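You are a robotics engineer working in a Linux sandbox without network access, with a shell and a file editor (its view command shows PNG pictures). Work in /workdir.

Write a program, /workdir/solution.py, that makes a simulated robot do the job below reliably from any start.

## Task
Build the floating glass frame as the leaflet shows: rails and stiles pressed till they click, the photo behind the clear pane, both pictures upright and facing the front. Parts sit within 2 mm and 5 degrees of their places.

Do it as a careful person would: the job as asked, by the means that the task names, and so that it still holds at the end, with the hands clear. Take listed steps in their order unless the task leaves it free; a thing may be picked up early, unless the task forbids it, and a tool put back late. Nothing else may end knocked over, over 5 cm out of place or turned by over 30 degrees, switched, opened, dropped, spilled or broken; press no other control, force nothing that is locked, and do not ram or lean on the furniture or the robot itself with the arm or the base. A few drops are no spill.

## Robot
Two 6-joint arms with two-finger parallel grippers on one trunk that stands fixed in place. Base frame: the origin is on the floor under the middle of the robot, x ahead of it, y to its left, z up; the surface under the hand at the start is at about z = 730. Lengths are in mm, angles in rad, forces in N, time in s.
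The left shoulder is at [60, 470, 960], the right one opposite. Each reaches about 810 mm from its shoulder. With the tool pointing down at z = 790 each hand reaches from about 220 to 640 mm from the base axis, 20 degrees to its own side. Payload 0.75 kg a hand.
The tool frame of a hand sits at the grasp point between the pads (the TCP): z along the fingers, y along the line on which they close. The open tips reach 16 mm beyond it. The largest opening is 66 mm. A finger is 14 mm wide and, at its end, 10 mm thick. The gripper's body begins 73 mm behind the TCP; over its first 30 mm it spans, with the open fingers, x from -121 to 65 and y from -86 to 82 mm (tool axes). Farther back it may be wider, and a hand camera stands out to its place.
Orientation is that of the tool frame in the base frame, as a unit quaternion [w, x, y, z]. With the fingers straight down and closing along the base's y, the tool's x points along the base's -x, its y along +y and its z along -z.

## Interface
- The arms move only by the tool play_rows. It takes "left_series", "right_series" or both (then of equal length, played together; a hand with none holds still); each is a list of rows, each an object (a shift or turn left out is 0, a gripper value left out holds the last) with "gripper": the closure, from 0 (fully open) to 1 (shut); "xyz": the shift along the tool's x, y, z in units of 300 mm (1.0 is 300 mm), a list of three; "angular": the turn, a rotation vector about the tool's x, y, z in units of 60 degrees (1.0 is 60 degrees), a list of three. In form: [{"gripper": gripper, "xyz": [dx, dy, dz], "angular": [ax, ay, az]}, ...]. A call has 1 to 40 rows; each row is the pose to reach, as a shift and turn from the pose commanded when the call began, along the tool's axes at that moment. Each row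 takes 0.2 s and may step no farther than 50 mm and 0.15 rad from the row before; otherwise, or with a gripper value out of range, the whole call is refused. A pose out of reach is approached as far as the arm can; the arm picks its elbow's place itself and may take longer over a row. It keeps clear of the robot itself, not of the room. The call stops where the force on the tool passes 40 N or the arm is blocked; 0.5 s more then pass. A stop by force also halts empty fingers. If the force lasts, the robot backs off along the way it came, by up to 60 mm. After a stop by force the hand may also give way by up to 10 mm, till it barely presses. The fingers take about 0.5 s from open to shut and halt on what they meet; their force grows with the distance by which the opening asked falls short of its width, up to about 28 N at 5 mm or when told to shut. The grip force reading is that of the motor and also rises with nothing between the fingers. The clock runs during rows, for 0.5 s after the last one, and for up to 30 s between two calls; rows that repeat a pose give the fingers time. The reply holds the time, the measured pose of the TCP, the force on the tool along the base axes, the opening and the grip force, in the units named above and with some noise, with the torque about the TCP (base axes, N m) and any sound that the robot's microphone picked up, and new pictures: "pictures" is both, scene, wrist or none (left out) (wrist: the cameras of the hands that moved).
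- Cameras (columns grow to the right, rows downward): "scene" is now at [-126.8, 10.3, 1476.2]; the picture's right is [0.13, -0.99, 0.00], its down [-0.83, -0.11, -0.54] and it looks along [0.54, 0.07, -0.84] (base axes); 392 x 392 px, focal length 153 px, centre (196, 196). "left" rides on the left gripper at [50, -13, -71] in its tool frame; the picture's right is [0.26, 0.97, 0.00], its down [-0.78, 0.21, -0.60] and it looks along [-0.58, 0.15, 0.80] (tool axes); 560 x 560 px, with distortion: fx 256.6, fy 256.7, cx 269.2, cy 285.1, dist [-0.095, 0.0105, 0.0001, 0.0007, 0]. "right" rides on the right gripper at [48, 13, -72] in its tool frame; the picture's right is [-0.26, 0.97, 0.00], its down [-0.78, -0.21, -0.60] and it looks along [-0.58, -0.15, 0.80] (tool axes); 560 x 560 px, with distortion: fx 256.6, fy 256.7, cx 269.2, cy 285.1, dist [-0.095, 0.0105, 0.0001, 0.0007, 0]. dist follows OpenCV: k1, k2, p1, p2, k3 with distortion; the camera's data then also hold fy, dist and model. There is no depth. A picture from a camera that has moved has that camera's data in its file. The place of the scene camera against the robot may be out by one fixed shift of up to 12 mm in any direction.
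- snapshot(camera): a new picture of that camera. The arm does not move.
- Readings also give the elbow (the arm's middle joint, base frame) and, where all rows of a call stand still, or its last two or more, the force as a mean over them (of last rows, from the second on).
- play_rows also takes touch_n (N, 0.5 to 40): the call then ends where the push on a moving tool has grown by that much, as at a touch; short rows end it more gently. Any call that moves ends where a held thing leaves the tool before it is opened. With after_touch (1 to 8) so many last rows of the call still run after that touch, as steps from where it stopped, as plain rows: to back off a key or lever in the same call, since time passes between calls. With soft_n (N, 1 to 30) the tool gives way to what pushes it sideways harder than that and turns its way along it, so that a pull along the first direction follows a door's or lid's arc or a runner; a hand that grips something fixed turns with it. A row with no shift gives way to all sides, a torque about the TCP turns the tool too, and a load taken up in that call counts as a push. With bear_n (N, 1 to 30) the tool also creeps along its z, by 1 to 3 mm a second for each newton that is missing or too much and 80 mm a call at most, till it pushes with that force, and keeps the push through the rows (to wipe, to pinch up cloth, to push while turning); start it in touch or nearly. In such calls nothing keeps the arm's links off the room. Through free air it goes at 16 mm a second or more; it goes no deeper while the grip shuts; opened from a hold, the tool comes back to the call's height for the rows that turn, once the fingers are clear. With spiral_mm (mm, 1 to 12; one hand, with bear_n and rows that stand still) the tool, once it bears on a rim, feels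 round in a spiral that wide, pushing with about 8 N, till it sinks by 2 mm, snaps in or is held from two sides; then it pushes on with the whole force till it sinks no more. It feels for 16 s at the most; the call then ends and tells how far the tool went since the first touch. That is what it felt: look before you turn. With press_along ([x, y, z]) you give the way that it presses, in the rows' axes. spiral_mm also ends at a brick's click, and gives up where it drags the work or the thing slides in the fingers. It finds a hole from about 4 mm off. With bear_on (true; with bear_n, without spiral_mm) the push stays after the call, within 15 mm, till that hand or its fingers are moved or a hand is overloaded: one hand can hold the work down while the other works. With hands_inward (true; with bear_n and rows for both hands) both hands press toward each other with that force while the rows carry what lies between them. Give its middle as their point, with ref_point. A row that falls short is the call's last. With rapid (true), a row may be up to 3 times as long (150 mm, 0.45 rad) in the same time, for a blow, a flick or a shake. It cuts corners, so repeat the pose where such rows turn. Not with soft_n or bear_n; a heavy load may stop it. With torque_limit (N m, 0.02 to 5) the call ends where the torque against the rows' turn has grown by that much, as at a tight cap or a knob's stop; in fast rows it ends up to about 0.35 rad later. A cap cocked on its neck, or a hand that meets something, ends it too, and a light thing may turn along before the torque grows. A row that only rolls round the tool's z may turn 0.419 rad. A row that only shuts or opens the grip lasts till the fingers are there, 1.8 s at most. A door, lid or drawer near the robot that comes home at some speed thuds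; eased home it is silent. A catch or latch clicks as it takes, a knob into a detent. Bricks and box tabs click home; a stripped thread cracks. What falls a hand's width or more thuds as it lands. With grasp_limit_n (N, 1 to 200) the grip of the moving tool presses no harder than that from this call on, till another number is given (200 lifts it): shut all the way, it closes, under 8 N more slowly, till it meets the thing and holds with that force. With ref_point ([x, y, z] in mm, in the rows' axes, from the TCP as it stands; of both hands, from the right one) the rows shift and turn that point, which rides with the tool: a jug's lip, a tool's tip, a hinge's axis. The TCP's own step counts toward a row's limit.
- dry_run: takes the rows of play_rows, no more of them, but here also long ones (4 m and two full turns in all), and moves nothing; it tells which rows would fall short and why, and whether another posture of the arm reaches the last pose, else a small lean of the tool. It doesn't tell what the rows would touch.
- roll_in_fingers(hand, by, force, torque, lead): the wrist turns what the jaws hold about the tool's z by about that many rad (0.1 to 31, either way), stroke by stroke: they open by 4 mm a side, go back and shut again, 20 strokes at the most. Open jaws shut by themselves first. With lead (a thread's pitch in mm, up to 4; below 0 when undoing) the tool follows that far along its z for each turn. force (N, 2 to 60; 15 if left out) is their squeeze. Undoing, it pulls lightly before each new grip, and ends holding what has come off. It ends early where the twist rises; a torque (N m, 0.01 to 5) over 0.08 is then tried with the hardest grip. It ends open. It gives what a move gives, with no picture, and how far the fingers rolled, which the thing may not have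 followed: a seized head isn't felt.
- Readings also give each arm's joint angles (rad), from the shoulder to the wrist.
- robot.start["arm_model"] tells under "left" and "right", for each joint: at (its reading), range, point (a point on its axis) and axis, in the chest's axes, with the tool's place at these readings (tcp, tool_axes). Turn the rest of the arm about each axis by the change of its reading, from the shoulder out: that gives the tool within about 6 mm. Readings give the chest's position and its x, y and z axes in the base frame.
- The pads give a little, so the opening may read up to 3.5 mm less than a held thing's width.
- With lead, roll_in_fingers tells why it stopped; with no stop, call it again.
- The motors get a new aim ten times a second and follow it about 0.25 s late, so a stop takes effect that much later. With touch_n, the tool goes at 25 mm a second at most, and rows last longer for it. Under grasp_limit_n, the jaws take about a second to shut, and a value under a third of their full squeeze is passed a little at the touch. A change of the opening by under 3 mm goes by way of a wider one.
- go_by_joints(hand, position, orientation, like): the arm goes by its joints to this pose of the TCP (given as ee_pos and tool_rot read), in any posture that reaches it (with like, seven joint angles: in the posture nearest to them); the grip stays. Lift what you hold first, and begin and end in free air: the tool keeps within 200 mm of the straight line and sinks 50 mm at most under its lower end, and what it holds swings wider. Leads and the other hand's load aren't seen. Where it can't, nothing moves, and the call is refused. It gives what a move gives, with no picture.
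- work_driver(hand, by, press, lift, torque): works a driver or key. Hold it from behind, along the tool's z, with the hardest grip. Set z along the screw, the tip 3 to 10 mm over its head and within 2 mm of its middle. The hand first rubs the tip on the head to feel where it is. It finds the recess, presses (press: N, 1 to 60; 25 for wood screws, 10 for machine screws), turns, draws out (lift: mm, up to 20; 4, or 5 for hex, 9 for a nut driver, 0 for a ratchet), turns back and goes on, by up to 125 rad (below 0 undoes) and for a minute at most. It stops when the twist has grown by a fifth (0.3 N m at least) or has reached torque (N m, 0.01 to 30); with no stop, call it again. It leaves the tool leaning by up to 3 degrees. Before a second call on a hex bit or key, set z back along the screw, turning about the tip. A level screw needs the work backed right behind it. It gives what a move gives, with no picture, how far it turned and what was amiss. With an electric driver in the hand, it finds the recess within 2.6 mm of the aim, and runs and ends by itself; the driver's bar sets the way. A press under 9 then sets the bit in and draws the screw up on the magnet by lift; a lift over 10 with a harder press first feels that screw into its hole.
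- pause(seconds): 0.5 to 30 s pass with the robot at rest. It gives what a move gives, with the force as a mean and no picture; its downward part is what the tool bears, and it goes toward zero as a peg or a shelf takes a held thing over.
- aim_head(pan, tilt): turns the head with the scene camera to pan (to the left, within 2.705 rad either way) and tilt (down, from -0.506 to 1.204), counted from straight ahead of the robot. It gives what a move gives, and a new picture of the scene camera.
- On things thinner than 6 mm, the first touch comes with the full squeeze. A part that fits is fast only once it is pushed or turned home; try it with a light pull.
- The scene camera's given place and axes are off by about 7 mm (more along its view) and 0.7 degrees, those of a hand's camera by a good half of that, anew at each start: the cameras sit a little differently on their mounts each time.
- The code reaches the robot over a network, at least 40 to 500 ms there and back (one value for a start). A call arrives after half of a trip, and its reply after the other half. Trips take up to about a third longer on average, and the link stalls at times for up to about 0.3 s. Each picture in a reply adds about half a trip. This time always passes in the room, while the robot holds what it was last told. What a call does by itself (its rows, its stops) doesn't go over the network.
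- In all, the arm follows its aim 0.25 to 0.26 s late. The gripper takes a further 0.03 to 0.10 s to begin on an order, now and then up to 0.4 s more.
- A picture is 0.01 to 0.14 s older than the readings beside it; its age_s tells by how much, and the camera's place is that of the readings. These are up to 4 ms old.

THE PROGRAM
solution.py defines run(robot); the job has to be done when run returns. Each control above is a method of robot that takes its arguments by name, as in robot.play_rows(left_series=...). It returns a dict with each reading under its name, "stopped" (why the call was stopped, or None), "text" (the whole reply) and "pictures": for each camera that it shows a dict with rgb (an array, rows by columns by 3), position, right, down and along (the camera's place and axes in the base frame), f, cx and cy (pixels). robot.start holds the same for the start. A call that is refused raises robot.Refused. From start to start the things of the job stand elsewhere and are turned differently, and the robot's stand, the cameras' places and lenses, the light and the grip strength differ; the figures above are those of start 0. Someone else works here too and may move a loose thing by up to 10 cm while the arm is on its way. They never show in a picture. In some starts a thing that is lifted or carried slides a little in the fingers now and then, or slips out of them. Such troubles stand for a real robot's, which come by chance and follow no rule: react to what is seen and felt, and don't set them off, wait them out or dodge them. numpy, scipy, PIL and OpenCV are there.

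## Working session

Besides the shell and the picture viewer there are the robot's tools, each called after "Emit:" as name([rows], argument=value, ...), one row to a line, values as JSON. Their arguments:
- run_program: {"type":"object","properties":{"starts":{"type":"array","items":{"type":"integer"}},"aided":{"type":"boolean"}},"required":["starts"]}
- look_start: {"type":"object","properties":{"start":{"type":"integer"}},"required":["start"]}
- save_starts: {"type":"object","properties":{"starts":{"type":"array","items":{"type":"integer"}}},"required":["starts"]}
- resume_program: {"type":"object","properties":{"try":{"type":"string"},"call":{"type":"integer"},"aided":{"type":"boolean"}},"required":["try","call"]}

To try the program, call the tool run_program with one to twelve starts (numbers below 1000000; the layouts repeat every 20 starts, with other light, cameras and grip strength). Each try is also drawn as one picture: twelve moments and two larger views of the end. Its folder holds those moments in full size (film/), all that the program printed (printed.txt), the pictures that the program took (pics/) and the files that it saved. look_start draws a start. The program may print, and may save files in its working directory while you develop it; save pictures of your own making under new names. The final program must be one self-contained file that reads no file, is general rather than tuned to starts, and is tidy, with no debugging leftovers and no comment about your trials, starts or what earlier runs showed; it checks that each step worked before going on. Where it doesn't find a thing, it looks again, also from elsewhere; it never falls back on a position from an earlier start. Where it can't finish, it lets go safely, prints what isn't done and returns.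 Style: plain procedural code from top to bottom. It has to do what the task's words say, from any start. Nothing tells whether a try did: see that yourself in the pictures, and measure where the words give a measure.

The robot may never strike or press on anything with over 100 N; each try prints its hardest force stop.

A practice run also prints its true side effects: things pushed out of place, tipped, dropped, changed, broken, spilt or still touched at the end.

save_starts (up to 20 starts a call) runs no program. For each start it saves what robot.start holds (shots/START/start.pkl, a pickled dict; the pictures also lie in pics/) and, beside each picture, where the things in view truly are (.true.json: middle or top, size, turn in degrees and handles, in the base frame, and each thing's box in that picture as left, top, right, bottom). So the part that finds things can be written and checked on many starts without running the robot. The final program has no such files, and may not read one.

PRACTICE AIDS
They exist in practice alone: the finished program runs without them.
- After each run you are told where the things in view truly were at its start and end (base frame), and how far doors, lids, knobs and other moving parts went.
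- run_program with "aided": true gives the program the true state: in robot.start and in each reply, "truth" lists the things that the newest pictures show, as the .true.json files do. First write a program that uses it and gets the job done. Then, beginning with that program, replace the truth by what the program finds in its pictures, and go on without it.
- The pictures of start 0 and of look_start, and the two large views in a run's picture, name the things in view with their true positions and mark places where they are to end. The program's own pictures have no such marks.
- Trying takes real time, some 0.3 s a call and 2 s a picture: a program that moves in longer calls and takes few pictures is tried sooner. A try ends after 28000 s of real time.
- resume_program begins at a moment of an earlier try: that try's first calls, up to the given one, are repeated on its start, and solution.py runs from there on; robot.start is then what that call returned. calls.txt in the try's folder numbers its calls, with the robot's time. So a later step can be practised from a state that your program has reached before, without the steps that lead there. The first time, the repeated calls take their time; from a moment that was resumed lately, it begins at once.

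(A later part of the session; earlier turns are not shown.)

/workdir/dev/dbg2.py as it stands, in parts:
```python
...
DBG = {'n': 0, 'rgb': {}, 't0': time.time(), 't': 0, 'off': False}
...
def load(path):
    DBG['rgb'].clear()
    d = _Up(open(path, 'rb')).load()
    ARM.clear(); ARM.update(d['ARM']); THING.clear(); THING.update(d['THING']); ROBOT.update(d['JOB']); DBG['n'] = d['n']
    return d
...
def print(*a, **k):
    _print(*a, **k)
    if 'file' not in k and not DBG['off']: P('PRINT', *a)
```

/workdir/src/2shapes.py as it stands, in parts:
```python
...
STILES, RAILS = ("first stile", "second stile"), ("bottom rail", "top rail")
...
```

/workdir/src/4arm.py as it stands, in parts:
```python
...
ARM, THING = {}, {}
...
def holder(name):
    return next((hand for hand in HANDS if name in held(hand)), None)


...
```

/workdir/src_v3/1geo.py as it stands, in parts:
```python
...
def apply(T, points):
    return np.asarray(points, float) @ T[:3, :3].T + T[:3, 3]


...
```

```bash
cd /workdir && grep -n -E "PRINT|PLAN|DONE|RESULT (enter|push_home)" runs/026_start70/log.txt | cut -c1-220
```

```text
25:[11 70s] PLAN bottom rail left cost 0.2 pad [ 0.  0. 17.] dir [ 0.    0.14 -0.99] camx [-0.    0.99  0.14] stop None 4.8s
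88:[37 136s] RESULT enter bottom rail True
98:[40 140s] RESULT push_home bottom rail True
109:[45 145s] DONE bottom rail [-0.02 -0.28 -0.01  0.01  0.    0.04] clicks 1
111:[45 145s] PRINT The bottom rail is in its place.
112:[45 145s] PLAN first stile right cost 1.3 pad [ 0.  0. 24.] dir [-1.  0.  0.] camx [-0.  0. -1.] stop [-118.74 -123.18   -6.01  -65.91  -71.38  -65.91] 3.6s
150:[63 187s] PLAN first stile left cost 0.5 pad [ 0.  0. 24.] dir [-0.82  0.   -0.57] camx [ 0.57 -0.   -0.82] stop None 1.4s
222:[93 248s] RESULT enter first stile True
238:[99 255s] RESULT push_home first stile True
249:[104 260s] DONE first stile [-0.05  0.28  0.93  0.04 -0.03 -0.56] clicks 2
251:[104 260s] PRINT The first stile is in its place.
252:[104 260s] PLAN second stile right cost 0.5 pad [ 0.  0. 24.] dir [-0.91  0.   -0.42] camx [ 0.42 -0.   -0.91] stop None 1.8s
316:[131 319s] RESULT enter second stile True
332:[137 326s] RESULT push_home second stile True
343:[142 331s] DONE second stile [-0.12 -0.    0.64  0.11  0.15  0.13] clicks 3
345:[142 331s] PRINT The second stile is in its place.
346:[142 331s] PLAN photo pane left cost 0.6 pad [  0.   0. 134.] dir [ 0.   -0.57 -0.82] camx [ 0.   -0.82  0.57] stop None 3.6s
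353:[145 345s] PRINT the photo pane is not where it was; trying again
362:[150 357s] PLAN photo pane left cost 0.6 pad [  0.   0. 134.] dir [ 0.   -0.57 -0.82] camx [ 0.   -0.82  0.57] stop None 2.8s
393:[161 375s] PRINT the photo pane does not show in the fingers; trying again
443:[180 429s] RESULT enter photo pane True
488:[196 450s] RESULT enter photo pane True
522:[208 467s] RESULT enter photo pane True
595:[240 504s] RESULT push_home photo pane True
606:[245 510s] DONE photo pane [-2.12  0.36  0.39 -0.01  0.43 -0.54] clicks 3
608:[245 510s] PRINT The photo pane is in its place.
609:[245 510s] PLAN clear pane left cost 1.1 pad [  0.   0. 141.] dir [ 0.    0.57 -0.82] camx [-0.    0.82  0.57] stop None 2.4s
761:[304 624s] RESULT enter clear pane False
795:[316 643s] RESULT enter clear pane False
829:[328 662s] RESULT enter clear pane False
870:[343 687s] RESULT enter clear pane True
951:[371 726s] RESULT push_home clear pane True
962:[376 737s] DONE clear pane [-3.47 -0.01 -0.49  0.02  1.23  0.24] clicks 3
964:[376 737s] PRINT The clear pane is in its place.
965:[376 737s] PLAN top rail right cost 0.0 pad [ 0.  0. 10.] dir [ 0.  0. -1.] camx [-0.  1.  0.] stop [-175.92  -22.6   -19.13   -0.25    0.14   24.35] 9.5s
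990:[389 777s] PRINT the top rail has slipped out of the fingers; trying again
998:[395 786s] PLAN top rail right cost 1.0 pad [ 0.  0. 10.] dir [ 0.   -0.64 -0.77] camx [-0.    0.77 -0.64] stop None 4.2s
1095:[433 861s] RESULT enter top rail False
1156:[459 889s] RESULT enter top rail False
1195:[475 908s] RESULT enter top rail False
1253:[499 934s] RESULT enter top rail False
1262:[503 938s] PRINT the top rail does not go into its seat; trying again
1283:[513 958s] PLAN top rail right cost 1.0 pad [ 0.  0. 10.] dir [ 0.   -0.64 -0.77] camx [-0.    0.77 -0.64] stop None 3.7s
1350:[539 1018s] RESULT enter top rail False
1407:[563 1046s] RESULT enter top rail False
1446:[579 1065s] RESULT enter top rail True
1448:[579 1065s] RESULT push_home top rail True
1459:[584 1071s] DONE top rail [-0.45  0.03  1.18  0.19 -0.   -0.28] clicks 4
1461:[584 1071s] PRINT The top rail is in its place.
1462:[584 1071s] PLAN backdrop right cost 0.6 pad [  0.   0. 203.] dir [ 0.    0.57 -0.82] camx [-0.    0.82  0.57] stop None 1.6s
1556:[621 1149s] RESULT enter backdrop True
1579:[630 1163s] RESULT push_home backdrop True
1646:[660 1200s] DONE backdrop [ 0.24 -0.23  1.18 -0.32 -0.14  0.58] clicks 4
1648:[660 1200s] PRINT The backdrop is in its place.
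```

```bash
cd /workdir && ./lq 026_start70 405 584
```

```text
[405] r 8 F 2.7 2.2 -3.0  CHECKPOINT held top rail
[407] r 38 F -3.1 -2.4 -0.8 [408] l 1 F -2.0 -0.3 -1.3 [409] l 20 F 1.1 -0.2 0.1  R low [-0.1 1.9 25.8] z [26.9 30. 31.1] rot [2. 10.9 1.2]
 RESULT carry_over None
[412] r 4 F 1.1 0.2 0.5  R low [3.8 -1.7 21.3] z [21.8 22.3 22.8] rot [0.2 10. -1.]
 HOVER 7 moves low [2.5 0.2 17.7] high [2. 0.2 19.2]
 R low [2.2 0.2 18.] z [18.3 19. 19.4] rot [0. 9.9 0.5]
 HOVER 3 moves low [1.3 0.1 14.] high [2.1 0.2 15.1]
 R low [1.6 -1.6 13.4] z [13.5 14.5 14.6] rot [0. 10.2 -0.]
 HOVER 1 moves low [1.7 0.4 15.6] high [1.8 0.4 16.9]
[430] r 5 F 3.6 3.0 6.2  FOOT low [1.9 1. 9.5] high [1.9 1. 11.4]
[431] r 14 F -1.4 0.1 6.9  FOOT low [-0.5 1.9 6.] high [-1.1 1.9 7.6]
 R low [-1.9 -0. 3.5] z [3.6 9.9 10.1] rot [-3.2 1.5 0.5]
 RESULT enter False
[434] r 3 F 0.8 -0.6 -1.0 [435] r 7 F 0.9 2.0 -2.2  R low [-1.8 0.5 24.5] z [24.6 26.3 26.4] rot [-0.9 1.2 0.8]
[438] r 10 F -3.7 -2.5 -0.4  R low [0.3 0.2 21.6] z [22.2 22.6 23.2] rot [-0.2 9.6 0.4]
 HOVER 7 moves low [2.7 -0.6 13.3] high [2.3 -0.6 15.]
 R low [2.4 -0.6 13.4] z [14. 14.5 15.1] rot [-0.1 10.1 -0.]
 HOVER 4 moves low [2.4 0.5 15.6] high [2.8 0.5 16.7]
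 R low [2.7 0.5 15.7] z [15.7 16.7 16.7] rot [0.2 9.8 0.]
[456] r 5 F 1.6 1.4 3.6  FOOT low [2.5 0. 10.5] high [2.9 0. 11.7]
[457] r 14 F 2.8 0.2 9.2  FOOT low [0.6 -0.2 6.8] high [0.4 -0.2 7.5]
 R low [0.5 0.7 2.3] z [2.5 11.2 11.4] rot [4.5 2. 0.3]
 RESULT enter False
[460] r 3 F 3.0 2.9 3.3 [461] r 7 F -2.2 -2.6 -2.0  R low [0.7 0.3 24.5] z [24.7 33.3 33.5] rot [4.4 1.4 0.2]
[464] r 10 F 4.6 3.5 1.5  R low [2.7 1.4 19.6] z [19.9 20.7 20.9] rot [0.1 10. -0.1]
 HOVER 3 moves low [1.9 0.1 17.2] high [2.7 0.1 18.3]
 R low [2.4 0.1 17.2] z [17.3 18.2 18.3] rot [0.1 9.9 0.3]
[472] r 5 F -2.0 -1.1 3.0  FOOT low [3.5 -0.7 10.3] high [2.8 -0.6 11.8]
[473] r 14 F 6.2 2.4 14.6  FOOT low [-0.3 -0.1 10.2] high [0.2 -0.1 12.3]
 R low [-1.5 -0.5 10.9] z [11.1 11.6 11.8] rot [0.4 1.9 -0.6]
 RESULT enter False
[476] r 3 F 2.4 2.0 3.2 [477] r 5 F -1.3 -0.4 -2.1  R low [-2.4 -1.3 21.8] z [22.1 22.3 22.5] rot [0.3 2.3 -1.2]
[480] r 9 F -3.8 -3.2 -1.2  R low [2.1 0.1 23.1] z [23.7 24.1 24.7] rot [-0.1 9.6 0.1]
 HOVER 1 moves low [2.4 0.3 13.7] high [2.3 0.3 14.9]
 R low [3.2 0.4 13.9] z [14. 15. 15.1] rot [0.2 10. 0.6]
 HOVER 8 moves low [2.7 0.5 16.8] high [2.9 0.5 18.]
 R low [2.6 0.5 16.6] z [16.7 17.7 17.7] rot [0.2 9.9 0.]
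[496] r 5 F 3.5 1.7 10.4  FOOT low [1.8 1.2 9.2] high [2.3 1.2 10.9]
[497] r 14 F 3.6 -0.7 13.9  FOOT low [0.6 0.2 6.4] high [0.3 0.2 7.2]
 R low [-0.4 0.9 2.4] z [2.6 11.3 11.5] rot [4.5 2.3 -0.4]
 RESULT enter False
[500] r 3 F 2.3 1.1 0.3 [501] r 7 F 6.5 6.5 0.0  R low [0.8 1.4 19.8] z [20. 30.2 30.5] rot [5.3 1.9 -0.2]
 PRINT the top rail does not go into its seat; trying again
[504] l 3 F 1.1 -0.7 0.4 [505] r 3 F -2.3 -2.0 -2.0 [506] r 34 F 1.7 1.8 -0.4 [508] r 6 F -0.8 0.3 0.6 [509] r 3 F -2.5 -3.0 0.0 [510] r 5 F 0.2 -0.4 1.1  FOOT low [-112.
[511] r 1 F 0.1 -0.3 1.3 [512] r 7 F 2.3 3.0 -2.9  PLAN top rail right cost 1.0 pad [0. 0. 10.] dir [0. -0.64 -0.77] camx [-0. 0.77 -0.64] stop None 3.7s
[514] r 1 F 2.2 1.7 -2.2 [515] r 5 F 1.3 0.8 -0.2 [517] r 3 F -0.5 -1.7 1.4 [518] r 3 F -0.9 0.0 -0.3 [519] r 6 F -3.3 -2.0 1.6 [521] r 1 F -1.2 -0.9 1.0 [522] r 8 F 1.5 
[524] l 20 F -0.6 0.6 -3.1 [525] r 37 F -3.4 -1.8 -0.6 [526] l 16 F -2.0 3.2 -1.5  R low [0.9 0.9 32.] z [33. 33.8 34.9] rot [-0.8 9.9 -0.1]
 RESULT carry_over None
[529] r 5 F 3.0 1.6 0.4  R low [1.8 0.4 19.9] z [20.1 21. 21.1] rot [0. 10.2 -0.1]
 HOVER 2 moves low [1.9 -0.1 14.6] high [2. -0.1 16.]
 R low [2.1 -0.4 14.5] z [14.8 15.5 15.9] rot [-0. 10.1 -0.]
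[536] r 5 F -1.2 -1.4 5.3  FOOT low [2.9 -0.6 10.4] high [3.5 -0.6 11.8]
[537] r 14 F -0.9 -3.0 8.8  FOOT low [-0.9 0.2 10.2] high [-0.5 0.2 11.9]
 R low [-1.1 -0.3 10.6] z [10.8 11.7 11.9] rot [0.6 1.9 -0.4]
 RESULT enter False
[540] r 3 F 3.5 2.8 3.6 [541] r 5 F 1.0 0.9 -2.1  R low [-1.9 -1.7 20.] z [20.2 20.7 20.9] rot [0.4 2. -0.9]
[544] r 9 F -3.2 -1.7 -1.2  R low [1.3 1.7 23.8] z [24.1 24.8 25.1] rot [-0.1 9.6 0.2]
 HOVER 4 moves low [2.2 -0.5 15.6] high [2.1 -0.5 16.7]
 R low [2.6 -1. 15.2] z [15.2 16.2 16.3] rot [0.1 10. 0.2]
 HOVER 5 moves low [1.4 -0.1 16.3] high [2.1 -0.2 17.6]
 R low [1.4 -0. 16.7] z [16.9 17.7 17.9] rot [-0. 9.9 0.3]
[560] r 5 F -1.1 0.2 3.9  FOOT low [1.9 0.2 10.] high [2.5 0.2 11.2]
[561] r 14 F 2.9 2.1 8.4  FOOT low [0.4 -0.5 7.2] high [1. -0.5 7.9]
 R low [-0.3 0.2 3.3] z [3.6 10.5 10.9] rot [3.7 3. -0.8]
 RESULT enter False
[564] r 3 F -0.6 0.1 1.7 [565] r 7 F 0.9 0.4 -2.4  R low [-0.8 -0.3 19.8] z [20. 28.3 28.6] rot [4.4 2.5 -1.1]
[568] r 9 F -6.7 -5.2 -2.3  R low [3.3 0.6 25.6] z [25.9 26.6 26.9] rot [0.2 9.6 0.7]
 HOVER 3 moves low [2.1 0.1 14.2] high [2.6 0.1 15.3]
 R low [2.5 0.5 14.2] z [14.2 15.2 15.3] rot [0.2 10. -0.2]
[576] r 5 F 1.1 1.4 4.2  FOOT low [2.6 -0.5 10.7] high [2.5 -0.5 12.1]
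[577] r 14 F 2.2 2.6 4.6 ['heard: snap']  FOOT low [-1.1 0.1 1.2] high [0.2 0. 2.]
 R low [-0.4 0.1 1.8] z [1.8 2.1 2.1] rot [0.1 0.3 0.8]
 RESULT enter True
 RESULT push_home True
[580] r 3 F -4.2 -1.8 -2.3 [581] r 1 F 1.4 1.0 0.5 [582] r 7 F 4.8 4.2 -0.2  RESULT let_go None
 DONE top rail [-0.45 0.03 1.18 0.19 -0. -0.28] clicks 4
 CHECKPOINT in top rail
 PRINT The top rail is in its place.
 PLAN backdrop right cost 0.6 pad [0. 0. 203.] dir [0. 0.57 -0.82] camx [-0. 0.82 0.57] stop None 1.6s
```

```bash
cd /workdir && ./lg 026_start70 150 166 'innov|miss' | cut -c1-250
```

```text
[150 357s] LOOK ['left'] ['photo pane'] 0.6s plinth 131/155 board 32/32 photo 140/140(140/140) clear 168/218 bottom 10/10 first 100/102
[150 357s] photo pane moved [-0.07 0. 0. -0. -0.65 -0.06] at [-25.58 238.38 -15.89 -0. -1.86 -0.31] sd [0.69 2.6 0.3 0.1 0.36 0.19]
[150 357s] PLAN photo pane left cost 0.6 pad [0. 0. 134.] dir [0. -0.57 -0.82] camx [0. -0.82 0.57] stop None 2.8s
[151 362s] l 1 at [433.44 282.55 1028.55] F [-2.8, 0.8, -2.0] op 20.9 
[152 364s] l 7 at [438.54 275.23 916.57] F [0.9, -0.3, 1.8] op 20.9 
[153 364s] LOOK ['left'] ['photo pane'] 1.1s plinth 119/156 board 20/20 photo 202/332(132/148) clear 54/71 bottom 10/10 first 76/76
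[153 364s] photo pane moved [0.98 0.98 -0.1 0.02 -0.54 0.09] at [-24.25 239.54 -15.97 0.01 -2.4 -0.23] sd [0.37 0.5 0.29 0.1 0.15 0.14]
[153 364s] clear pane moved [-0.29 -1.04 -0.03 0.03 0.07 -0.03] at [50.67 298.77 -15.78 0.03 -1.99 -0.15] sd [0.41 0.5 0.25 0.09 0.18 0.22]
[154 367s] l 4 at [441.7 275.43 902.15] F [1.7, 0.5, 0.6] op 20.9 
[155 368s] l 3 at [440.12 274.26 900.21] F [3.6, -1.1, -2.1] op 20.9 
[156 370s] l 6 at [439.12 260.01 884.49] F [-0.1, -0.2, 0.4] op 20.9 
[157 370s] LOOK ['left'] ['photo pane'] 0.6s plinth 102/136 board 21/21 photo 278/493(129/186) clear 16/16 bottom 9/9 first 55/55
[157 370s] photo pane moved [0.06 -0.08 -0.05 0. 0.01 -0.01] at [-24.18 239.59 -16.05 0.01 -2.4 -0.19] sd [0.32 0.45 0.27 0.1 0.13 0.13]
[158 372s] l 3 at [439.68 258.68 883.52] F [-3.8, -0.3, 0.1] op 20.9 
[159 373s] l 1 at [439.78 258.7 883.62] F [-2.4, 0.6, -0.4] op 2.4 
[160 375s] l 8 at [439.47 260.18 912.91] F [0.7, -0.4, -2.7] op 2.4 
[161 375s] LOOK ['left'] ['photo pane'] 5.1s plinth 115/154 board 14/14 photo 110/256(92/99) clear 34/50 bottom 9/9 first 88/88
[161 375s] photo pane moved [0. 0. 0. 0. 0. 0.] at [-24.77 241.84 13.55 0.33 -1.99 0.08] sd [1.5 1.5 1.5 2. 2. 2.]
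[161 375s] LOOK ['left'] ['photo pane'] 5.2s plinth 116/155 board 14/14 photo 112/260(92/103) clear 34/50 bottom 9/9 first 88/88
[161 375s] photo pane moved [0. 0. 0. 0. 0. 0.] at [-24.73 241.86 13.6 0.34 -1.99 0.07] sd [1.5 3.35 3.35 4.47 2. 2.]
[161 375s] LOOK ['left'] ['photo pane'] 4.8s plinth 117/155 board 14/14 photo 110/264(91/106) clear 34/50 bottom 8/8 first 88/88
[161 375s] photo pane moved [0. 0. 0. 0. 0. 0.] at [-24.72 241.87 13.63 0.34 -1.98 0.06] sd [1.5 6.87 6.87 10.95 2. 2.]
[161 375s] PRINT the photo pane does not show in the fingers; trying again
[162 391s] l 3 at [441.51 259.46 916.82] F [1.2, -0.7, -1.2] op 2.4 
[163 392s] r 3 at [405.96 -46.28 825.89] F [1.3, 1.8, -2.7] op 35.3 
[163 392s] CHECKPOINT held photo pane
[163 392s] BEGIN carry_over photo pane
[164 398s] r 22 at [311.86 -427.91 1095.76] F [3.3, 1.4, 2.4] op 35.3 
[165 402s] l 17 at [442.89 38.83 1085.98] F [0.1, 0.1, -0.3] op 2.4 
[166 403s] r 1 at [310.74 -428.08 1095.24] F [2.7, -0.6, -1.1] op 65.9 
```

```bash
cd /workdir && for p in "bottom rail" "first stile" "second stile" "photo pane" "clear pane" "top rail" backdrop; do echo "== $p"; for r in runs/025_* runs/026_*; do echo -n "$(grep "RESULT enter $p" $r/log.txt | sed -E 's/.* (T|F)[a-z]+$/\1/' | tr -d '\n') "; done; echo; done
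```

```text
== bottom rail
T T T T T T  T T T T T T T T T T T T T T T T T 
== first stile
T T T T T T   T T T T T T T T T T T T T T T T 
== second stile
T T T T T T   T T T T T T T T T T T T T T T T 
== photo pane
            TTT TTT TTT TTT TTT TTT TTT TTT TTT TTT TTT TTT 
== clear pane
            FFFT TFT TTFT TTT TTT TTT TTT TTT TTT TTT TTFFT TTT 
== top rail
            FFFFFFT T T T T T T T T T FT T 
== backdrop
            T T T T T T T T T T T T 
```

```bash
cd /workdir && cat dev/off.py; cat dev/ed.py; cat build.py; ls runs/026_start70 | head -20; ls runs/026_start70 | wc -l; du -sh runs; df -h . | tail -1
```

```text
# offline helpers: exec(open('dev/off.py').read())
import sys,pickle,time,json
sys.path.append('/workdir'); import build
exec(build.src)
np.set_printoptions(precision=2,suppress=True,linewidth=220)
def tw(T):
    d=twist(T); return np.r_[d[:3],np.degrees(d[3:])].round(2)
def sd(n):
    d=np.sqrt(np.diag(n['cov'])); return np.r_[d[:3],np.degrees(d[3:])].round(2)
def montage(ims,path,w=3):
    ims=list(ims); w=min(w,len(ims))
    ims=[cv2.resize(i,ims[0].shape[1::-1]) for i in ims]
    while len(ims)%w: ims.append(np.zeros_like(ims[0]))
    cv2.imwrite(path,np.vstack([np.hstack(ims[i:i+w]) for i in range(0,len(ims),w)]))
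def overlay(view, things, scale=1.5, gamma=0.75, text=''):
    im=np.clip(view['image']-12,0,255)[...,::-1]
    im=(255*(im/255)**gamma).astype(np.uint8)
    im=cv2.resize(im,None,fx=scale,fy=scale,interpolation=cv2.INTER_CUBIC)
    e=visible_edges(view,things)
    if len(e['owner']):
        pl,st=edge_candidates(view,e,3)
        ok=agreement(np.zeros(len(pl)),pl,st,.8).max(1)>.2
        for p,o,s in zip(e['pixels'],ok,e['signed']):
            q=((p+.5)*scale-.5)*16
            cv2.circle(im,(int(q[0]),int(q[1])),12,((0,255,0) if s else (255,255,0)) if o else ((0,0,255) if s else (255,0,255)),-1,cv2.LINE_AA,4)
    if view['image'].shape[0]>=560:
        R=where(view['node'])[:3,:3]; k=int(np.round(np.degrees(np.arctan2(R[2,0],-R[2,1]))/90))%4
        im=np.ascontiguousarray(np.rot90(im,k))
    cv2.putText(im,text,(5,18),0,0.55,(0,255,255),1)
    return im
def sub(path, old, new, count=1):
    s=open(path).read(); assert s.count(old)>=1, (path, old); open(path,'w').write(s.replace(old,new,count))
def between(path, a, b, new):
    s=open(path).read(); i=s.index(a); j=s.index(b,i+1) if b else len(s); open(path,'w').write(s[:i]+new+s[j:])
import sys,glob
src=''.join(open(f).read() for f in sorted(glob.glob('/workdir/src/[0-9]*.py')))
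src=src.rstrip('\n')+'\n'
if __name__=='__main__':
    extra=''.join(open('/workdir/dev/'+a+'.py').read() for a in sys.argv[1:])
    open('/workdir/solution.py','w').write(src+extra); compile(src+extra,'s','exec'); print(src.count('\n'),'lines')
calls.txt
film
film.png
log.txt
look_003.pkl
look_005.pkl
look_007.pkl
look_009.pkl
look_011.pkl
look_014.pkl
look_018.pkl
look_021.pkl
look_026.pkl
look_029.pkl
look_033.pkl
look_037.pkl
look_040.pkl
look_045.pkl
look_049.pkl
look_052.pkl
323
13G	runs
/dev/vda        252G   14G   68G  17% /
```

```bash
cd /workdir && cat dev/show.py; cat > dev/st4.py <<'E'
exec(open('dev/off.py').read()); exec(open('dev/dbg2.py').read()); DBG['off']=True
import glob,re
for r in sorted(glob.glob('runs/'+sys.argv[1])):
    L=open(r+'/log.txt').read()
    a=int(re.search(r'\[(\d+) \d+s\] RESULT carry_over top rail',L).group(1))
    b=int(re.findall(r'\[(\d+) \d+s\] RESULT enter top rail',L)[-1])
    out=[]
    for f in sorted(glob.glob(r+'/seen_*.pkl')):
        n=int(f[-7:-4])
        if a<=n<b:
            load(f); tops=[apply(THING[s]['T'],[0,0,147]) for s in STILES]
            out.append(np.r_[tops[0][:2]-[-26,57],tops[1][:2]-[-26,-57]])
    out=np.array(out); print(r[-7:],len(out),out.mean(0),'spacing',(out[:,1]-out[:,3]).round(1), holder('top rail'))
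E
python dev/st4.py '026*'
```

```text
# show.py RUN n n n : overlays of the fitted state after the looks at these calls
exec(open('dev/off.py').read()); exec(open('dev/dbg2.py').read()); DBG['off']=True
import glob
run='runs/'+sys.argv[1]; ims=[]
ns=[a for a in sys.argv[2:] if a[0]!='-']
for f in ([f'{run}/seen_{int(a):03d}.pkl' for a in ns] or sorted(glob.glob(run+'/seen_*.pkl'))):
    d=load(f)
    for h in d['hands']: ims.append(overlay(ARM[h]['view'],list(THING.values())+robot_nodes(),1.5 if '-b' in sys.argv else 1,text='%d %s'%(d['n'],h)))
montage(ims,'pics/a.png',2 if '-b' in sys.argv else 3 if len(ims)<10 else 4)
start70 37 [ 0.57 -0.6  -0.88  0.43] spacing [-10.4  -8.7  -8.3  -5.2  -0.8   0.3  -0.4  -0.5  -0.3  -0.    0.2  -0.4  -0.4   0.1  -0.6  -0.4  -0.4  -0.2  -0.2  -0.4  -0.4  -0.4  -0.4  -0.4  -0.4   0.2   0.2   0.2   0.6   0.1   0.3   0.1  -0.1   0.4   0.   -0.7
  -0.2] right
start71 3 [-0.14  0.95 -0.58  0.03] spacing [0.2 0.9 1.7] left
start80 4 [-0.65  0.07 -0.39  0.01] spacing [ 0.1  0.2  0.1 -0.1] left
start81 3 [-0.33 -0.1  -0.09 -0.44] spacing [ 0.5  0.6 -0. ] right
start83 4 [0.38 1.5  0.46 0.2 ] spacing [1.3 1.3 1.3 1.3] left
start84 3 [-0.    0.51  0.53 -0.61] spacing [1.2 1.2 1. ] left
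start86 3 [-0.35  0.94 -0.2   0.  ] spacing [0.6 1.2 1. ] left
start88 4 [-0.15 -0.01  0.05 -0.03] spacing [-0.6 -0.3  0.5  0.4] left
start94 3 [ 1.37 -1.73 -0.42  0.29] spacing [-1.  -2.3 -2.7] right
start95 3 [ 0.84 -0.35 -0.13 -0.71] spacing [0.4 0.3 0.4] right
start97 7 [ 1.17 -0.82 -0.12  0.48] spacing [-0.8 -1.4 -0.9 -1.5 -1.4 -1.5 -1.7] right
start99 4 [-0.28 -0.25  0.24 -0.18] spacing [-0.2 -0.1  0.  -0.1] left
```

```bash
cd /workdir && ls runs/026_start70/seen_4[0-6]*; python dev/show.py 026_start70 411 429 459 -b
```

```text
runs/026_start70/seen_401.pkl
runs/026_start70/seen_406.pkl
runs/026_start70/seen_411.pkl
runs/026_start70/seen_414.pkl
runs/026_start70/seen_423.pkl
runs/026_start70/seen_428.pkl
runs/026_start70/seen_433.pkl
runs/026_start70/seen_437.pkl
runs/026_start70/seen_440.pkl
runs/026_start70/seen_449.pkl
runs/026_start70/seen_455.pkl
runs/026_start70/seen_459.pkl
runs/026_start70/seen_463.pkl
runs/026_start70/seen_466.pklTraceback (most recent call last):
  File "/workdir/dev/show.py", line 7, in <module>
    d=load(f)
  File "<string>", line 40, in load
FileNotFoundError: [Errno 2] No such file or directory: 'runs/026_start70/seen_429.pkl'
```

View /workdir/pics/a.png

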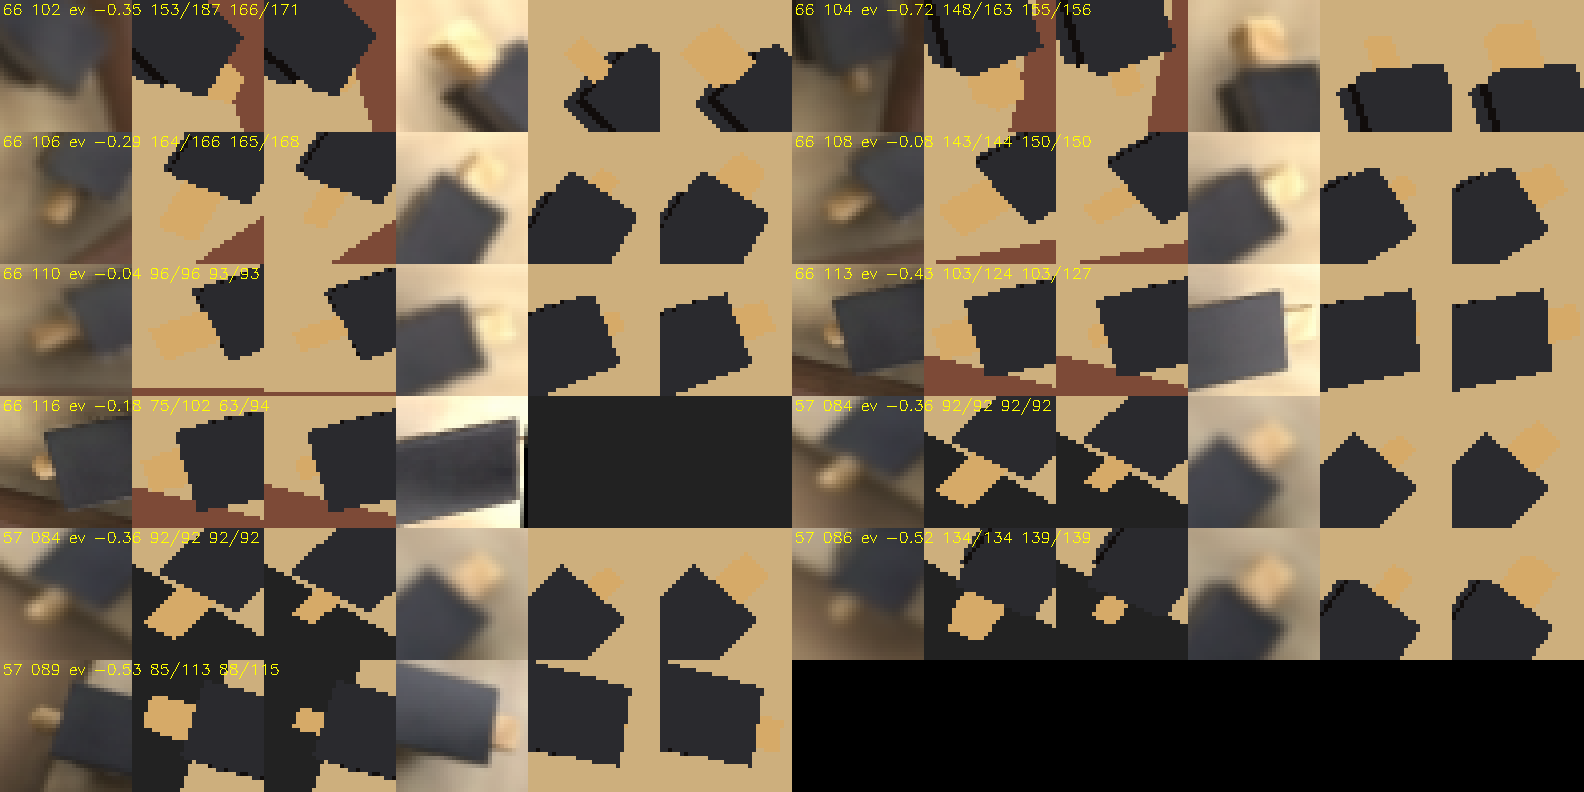

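```bash
cd /workdir && python dev/show.py 026_start70 411 459 -b
```

```text
(no output)
```

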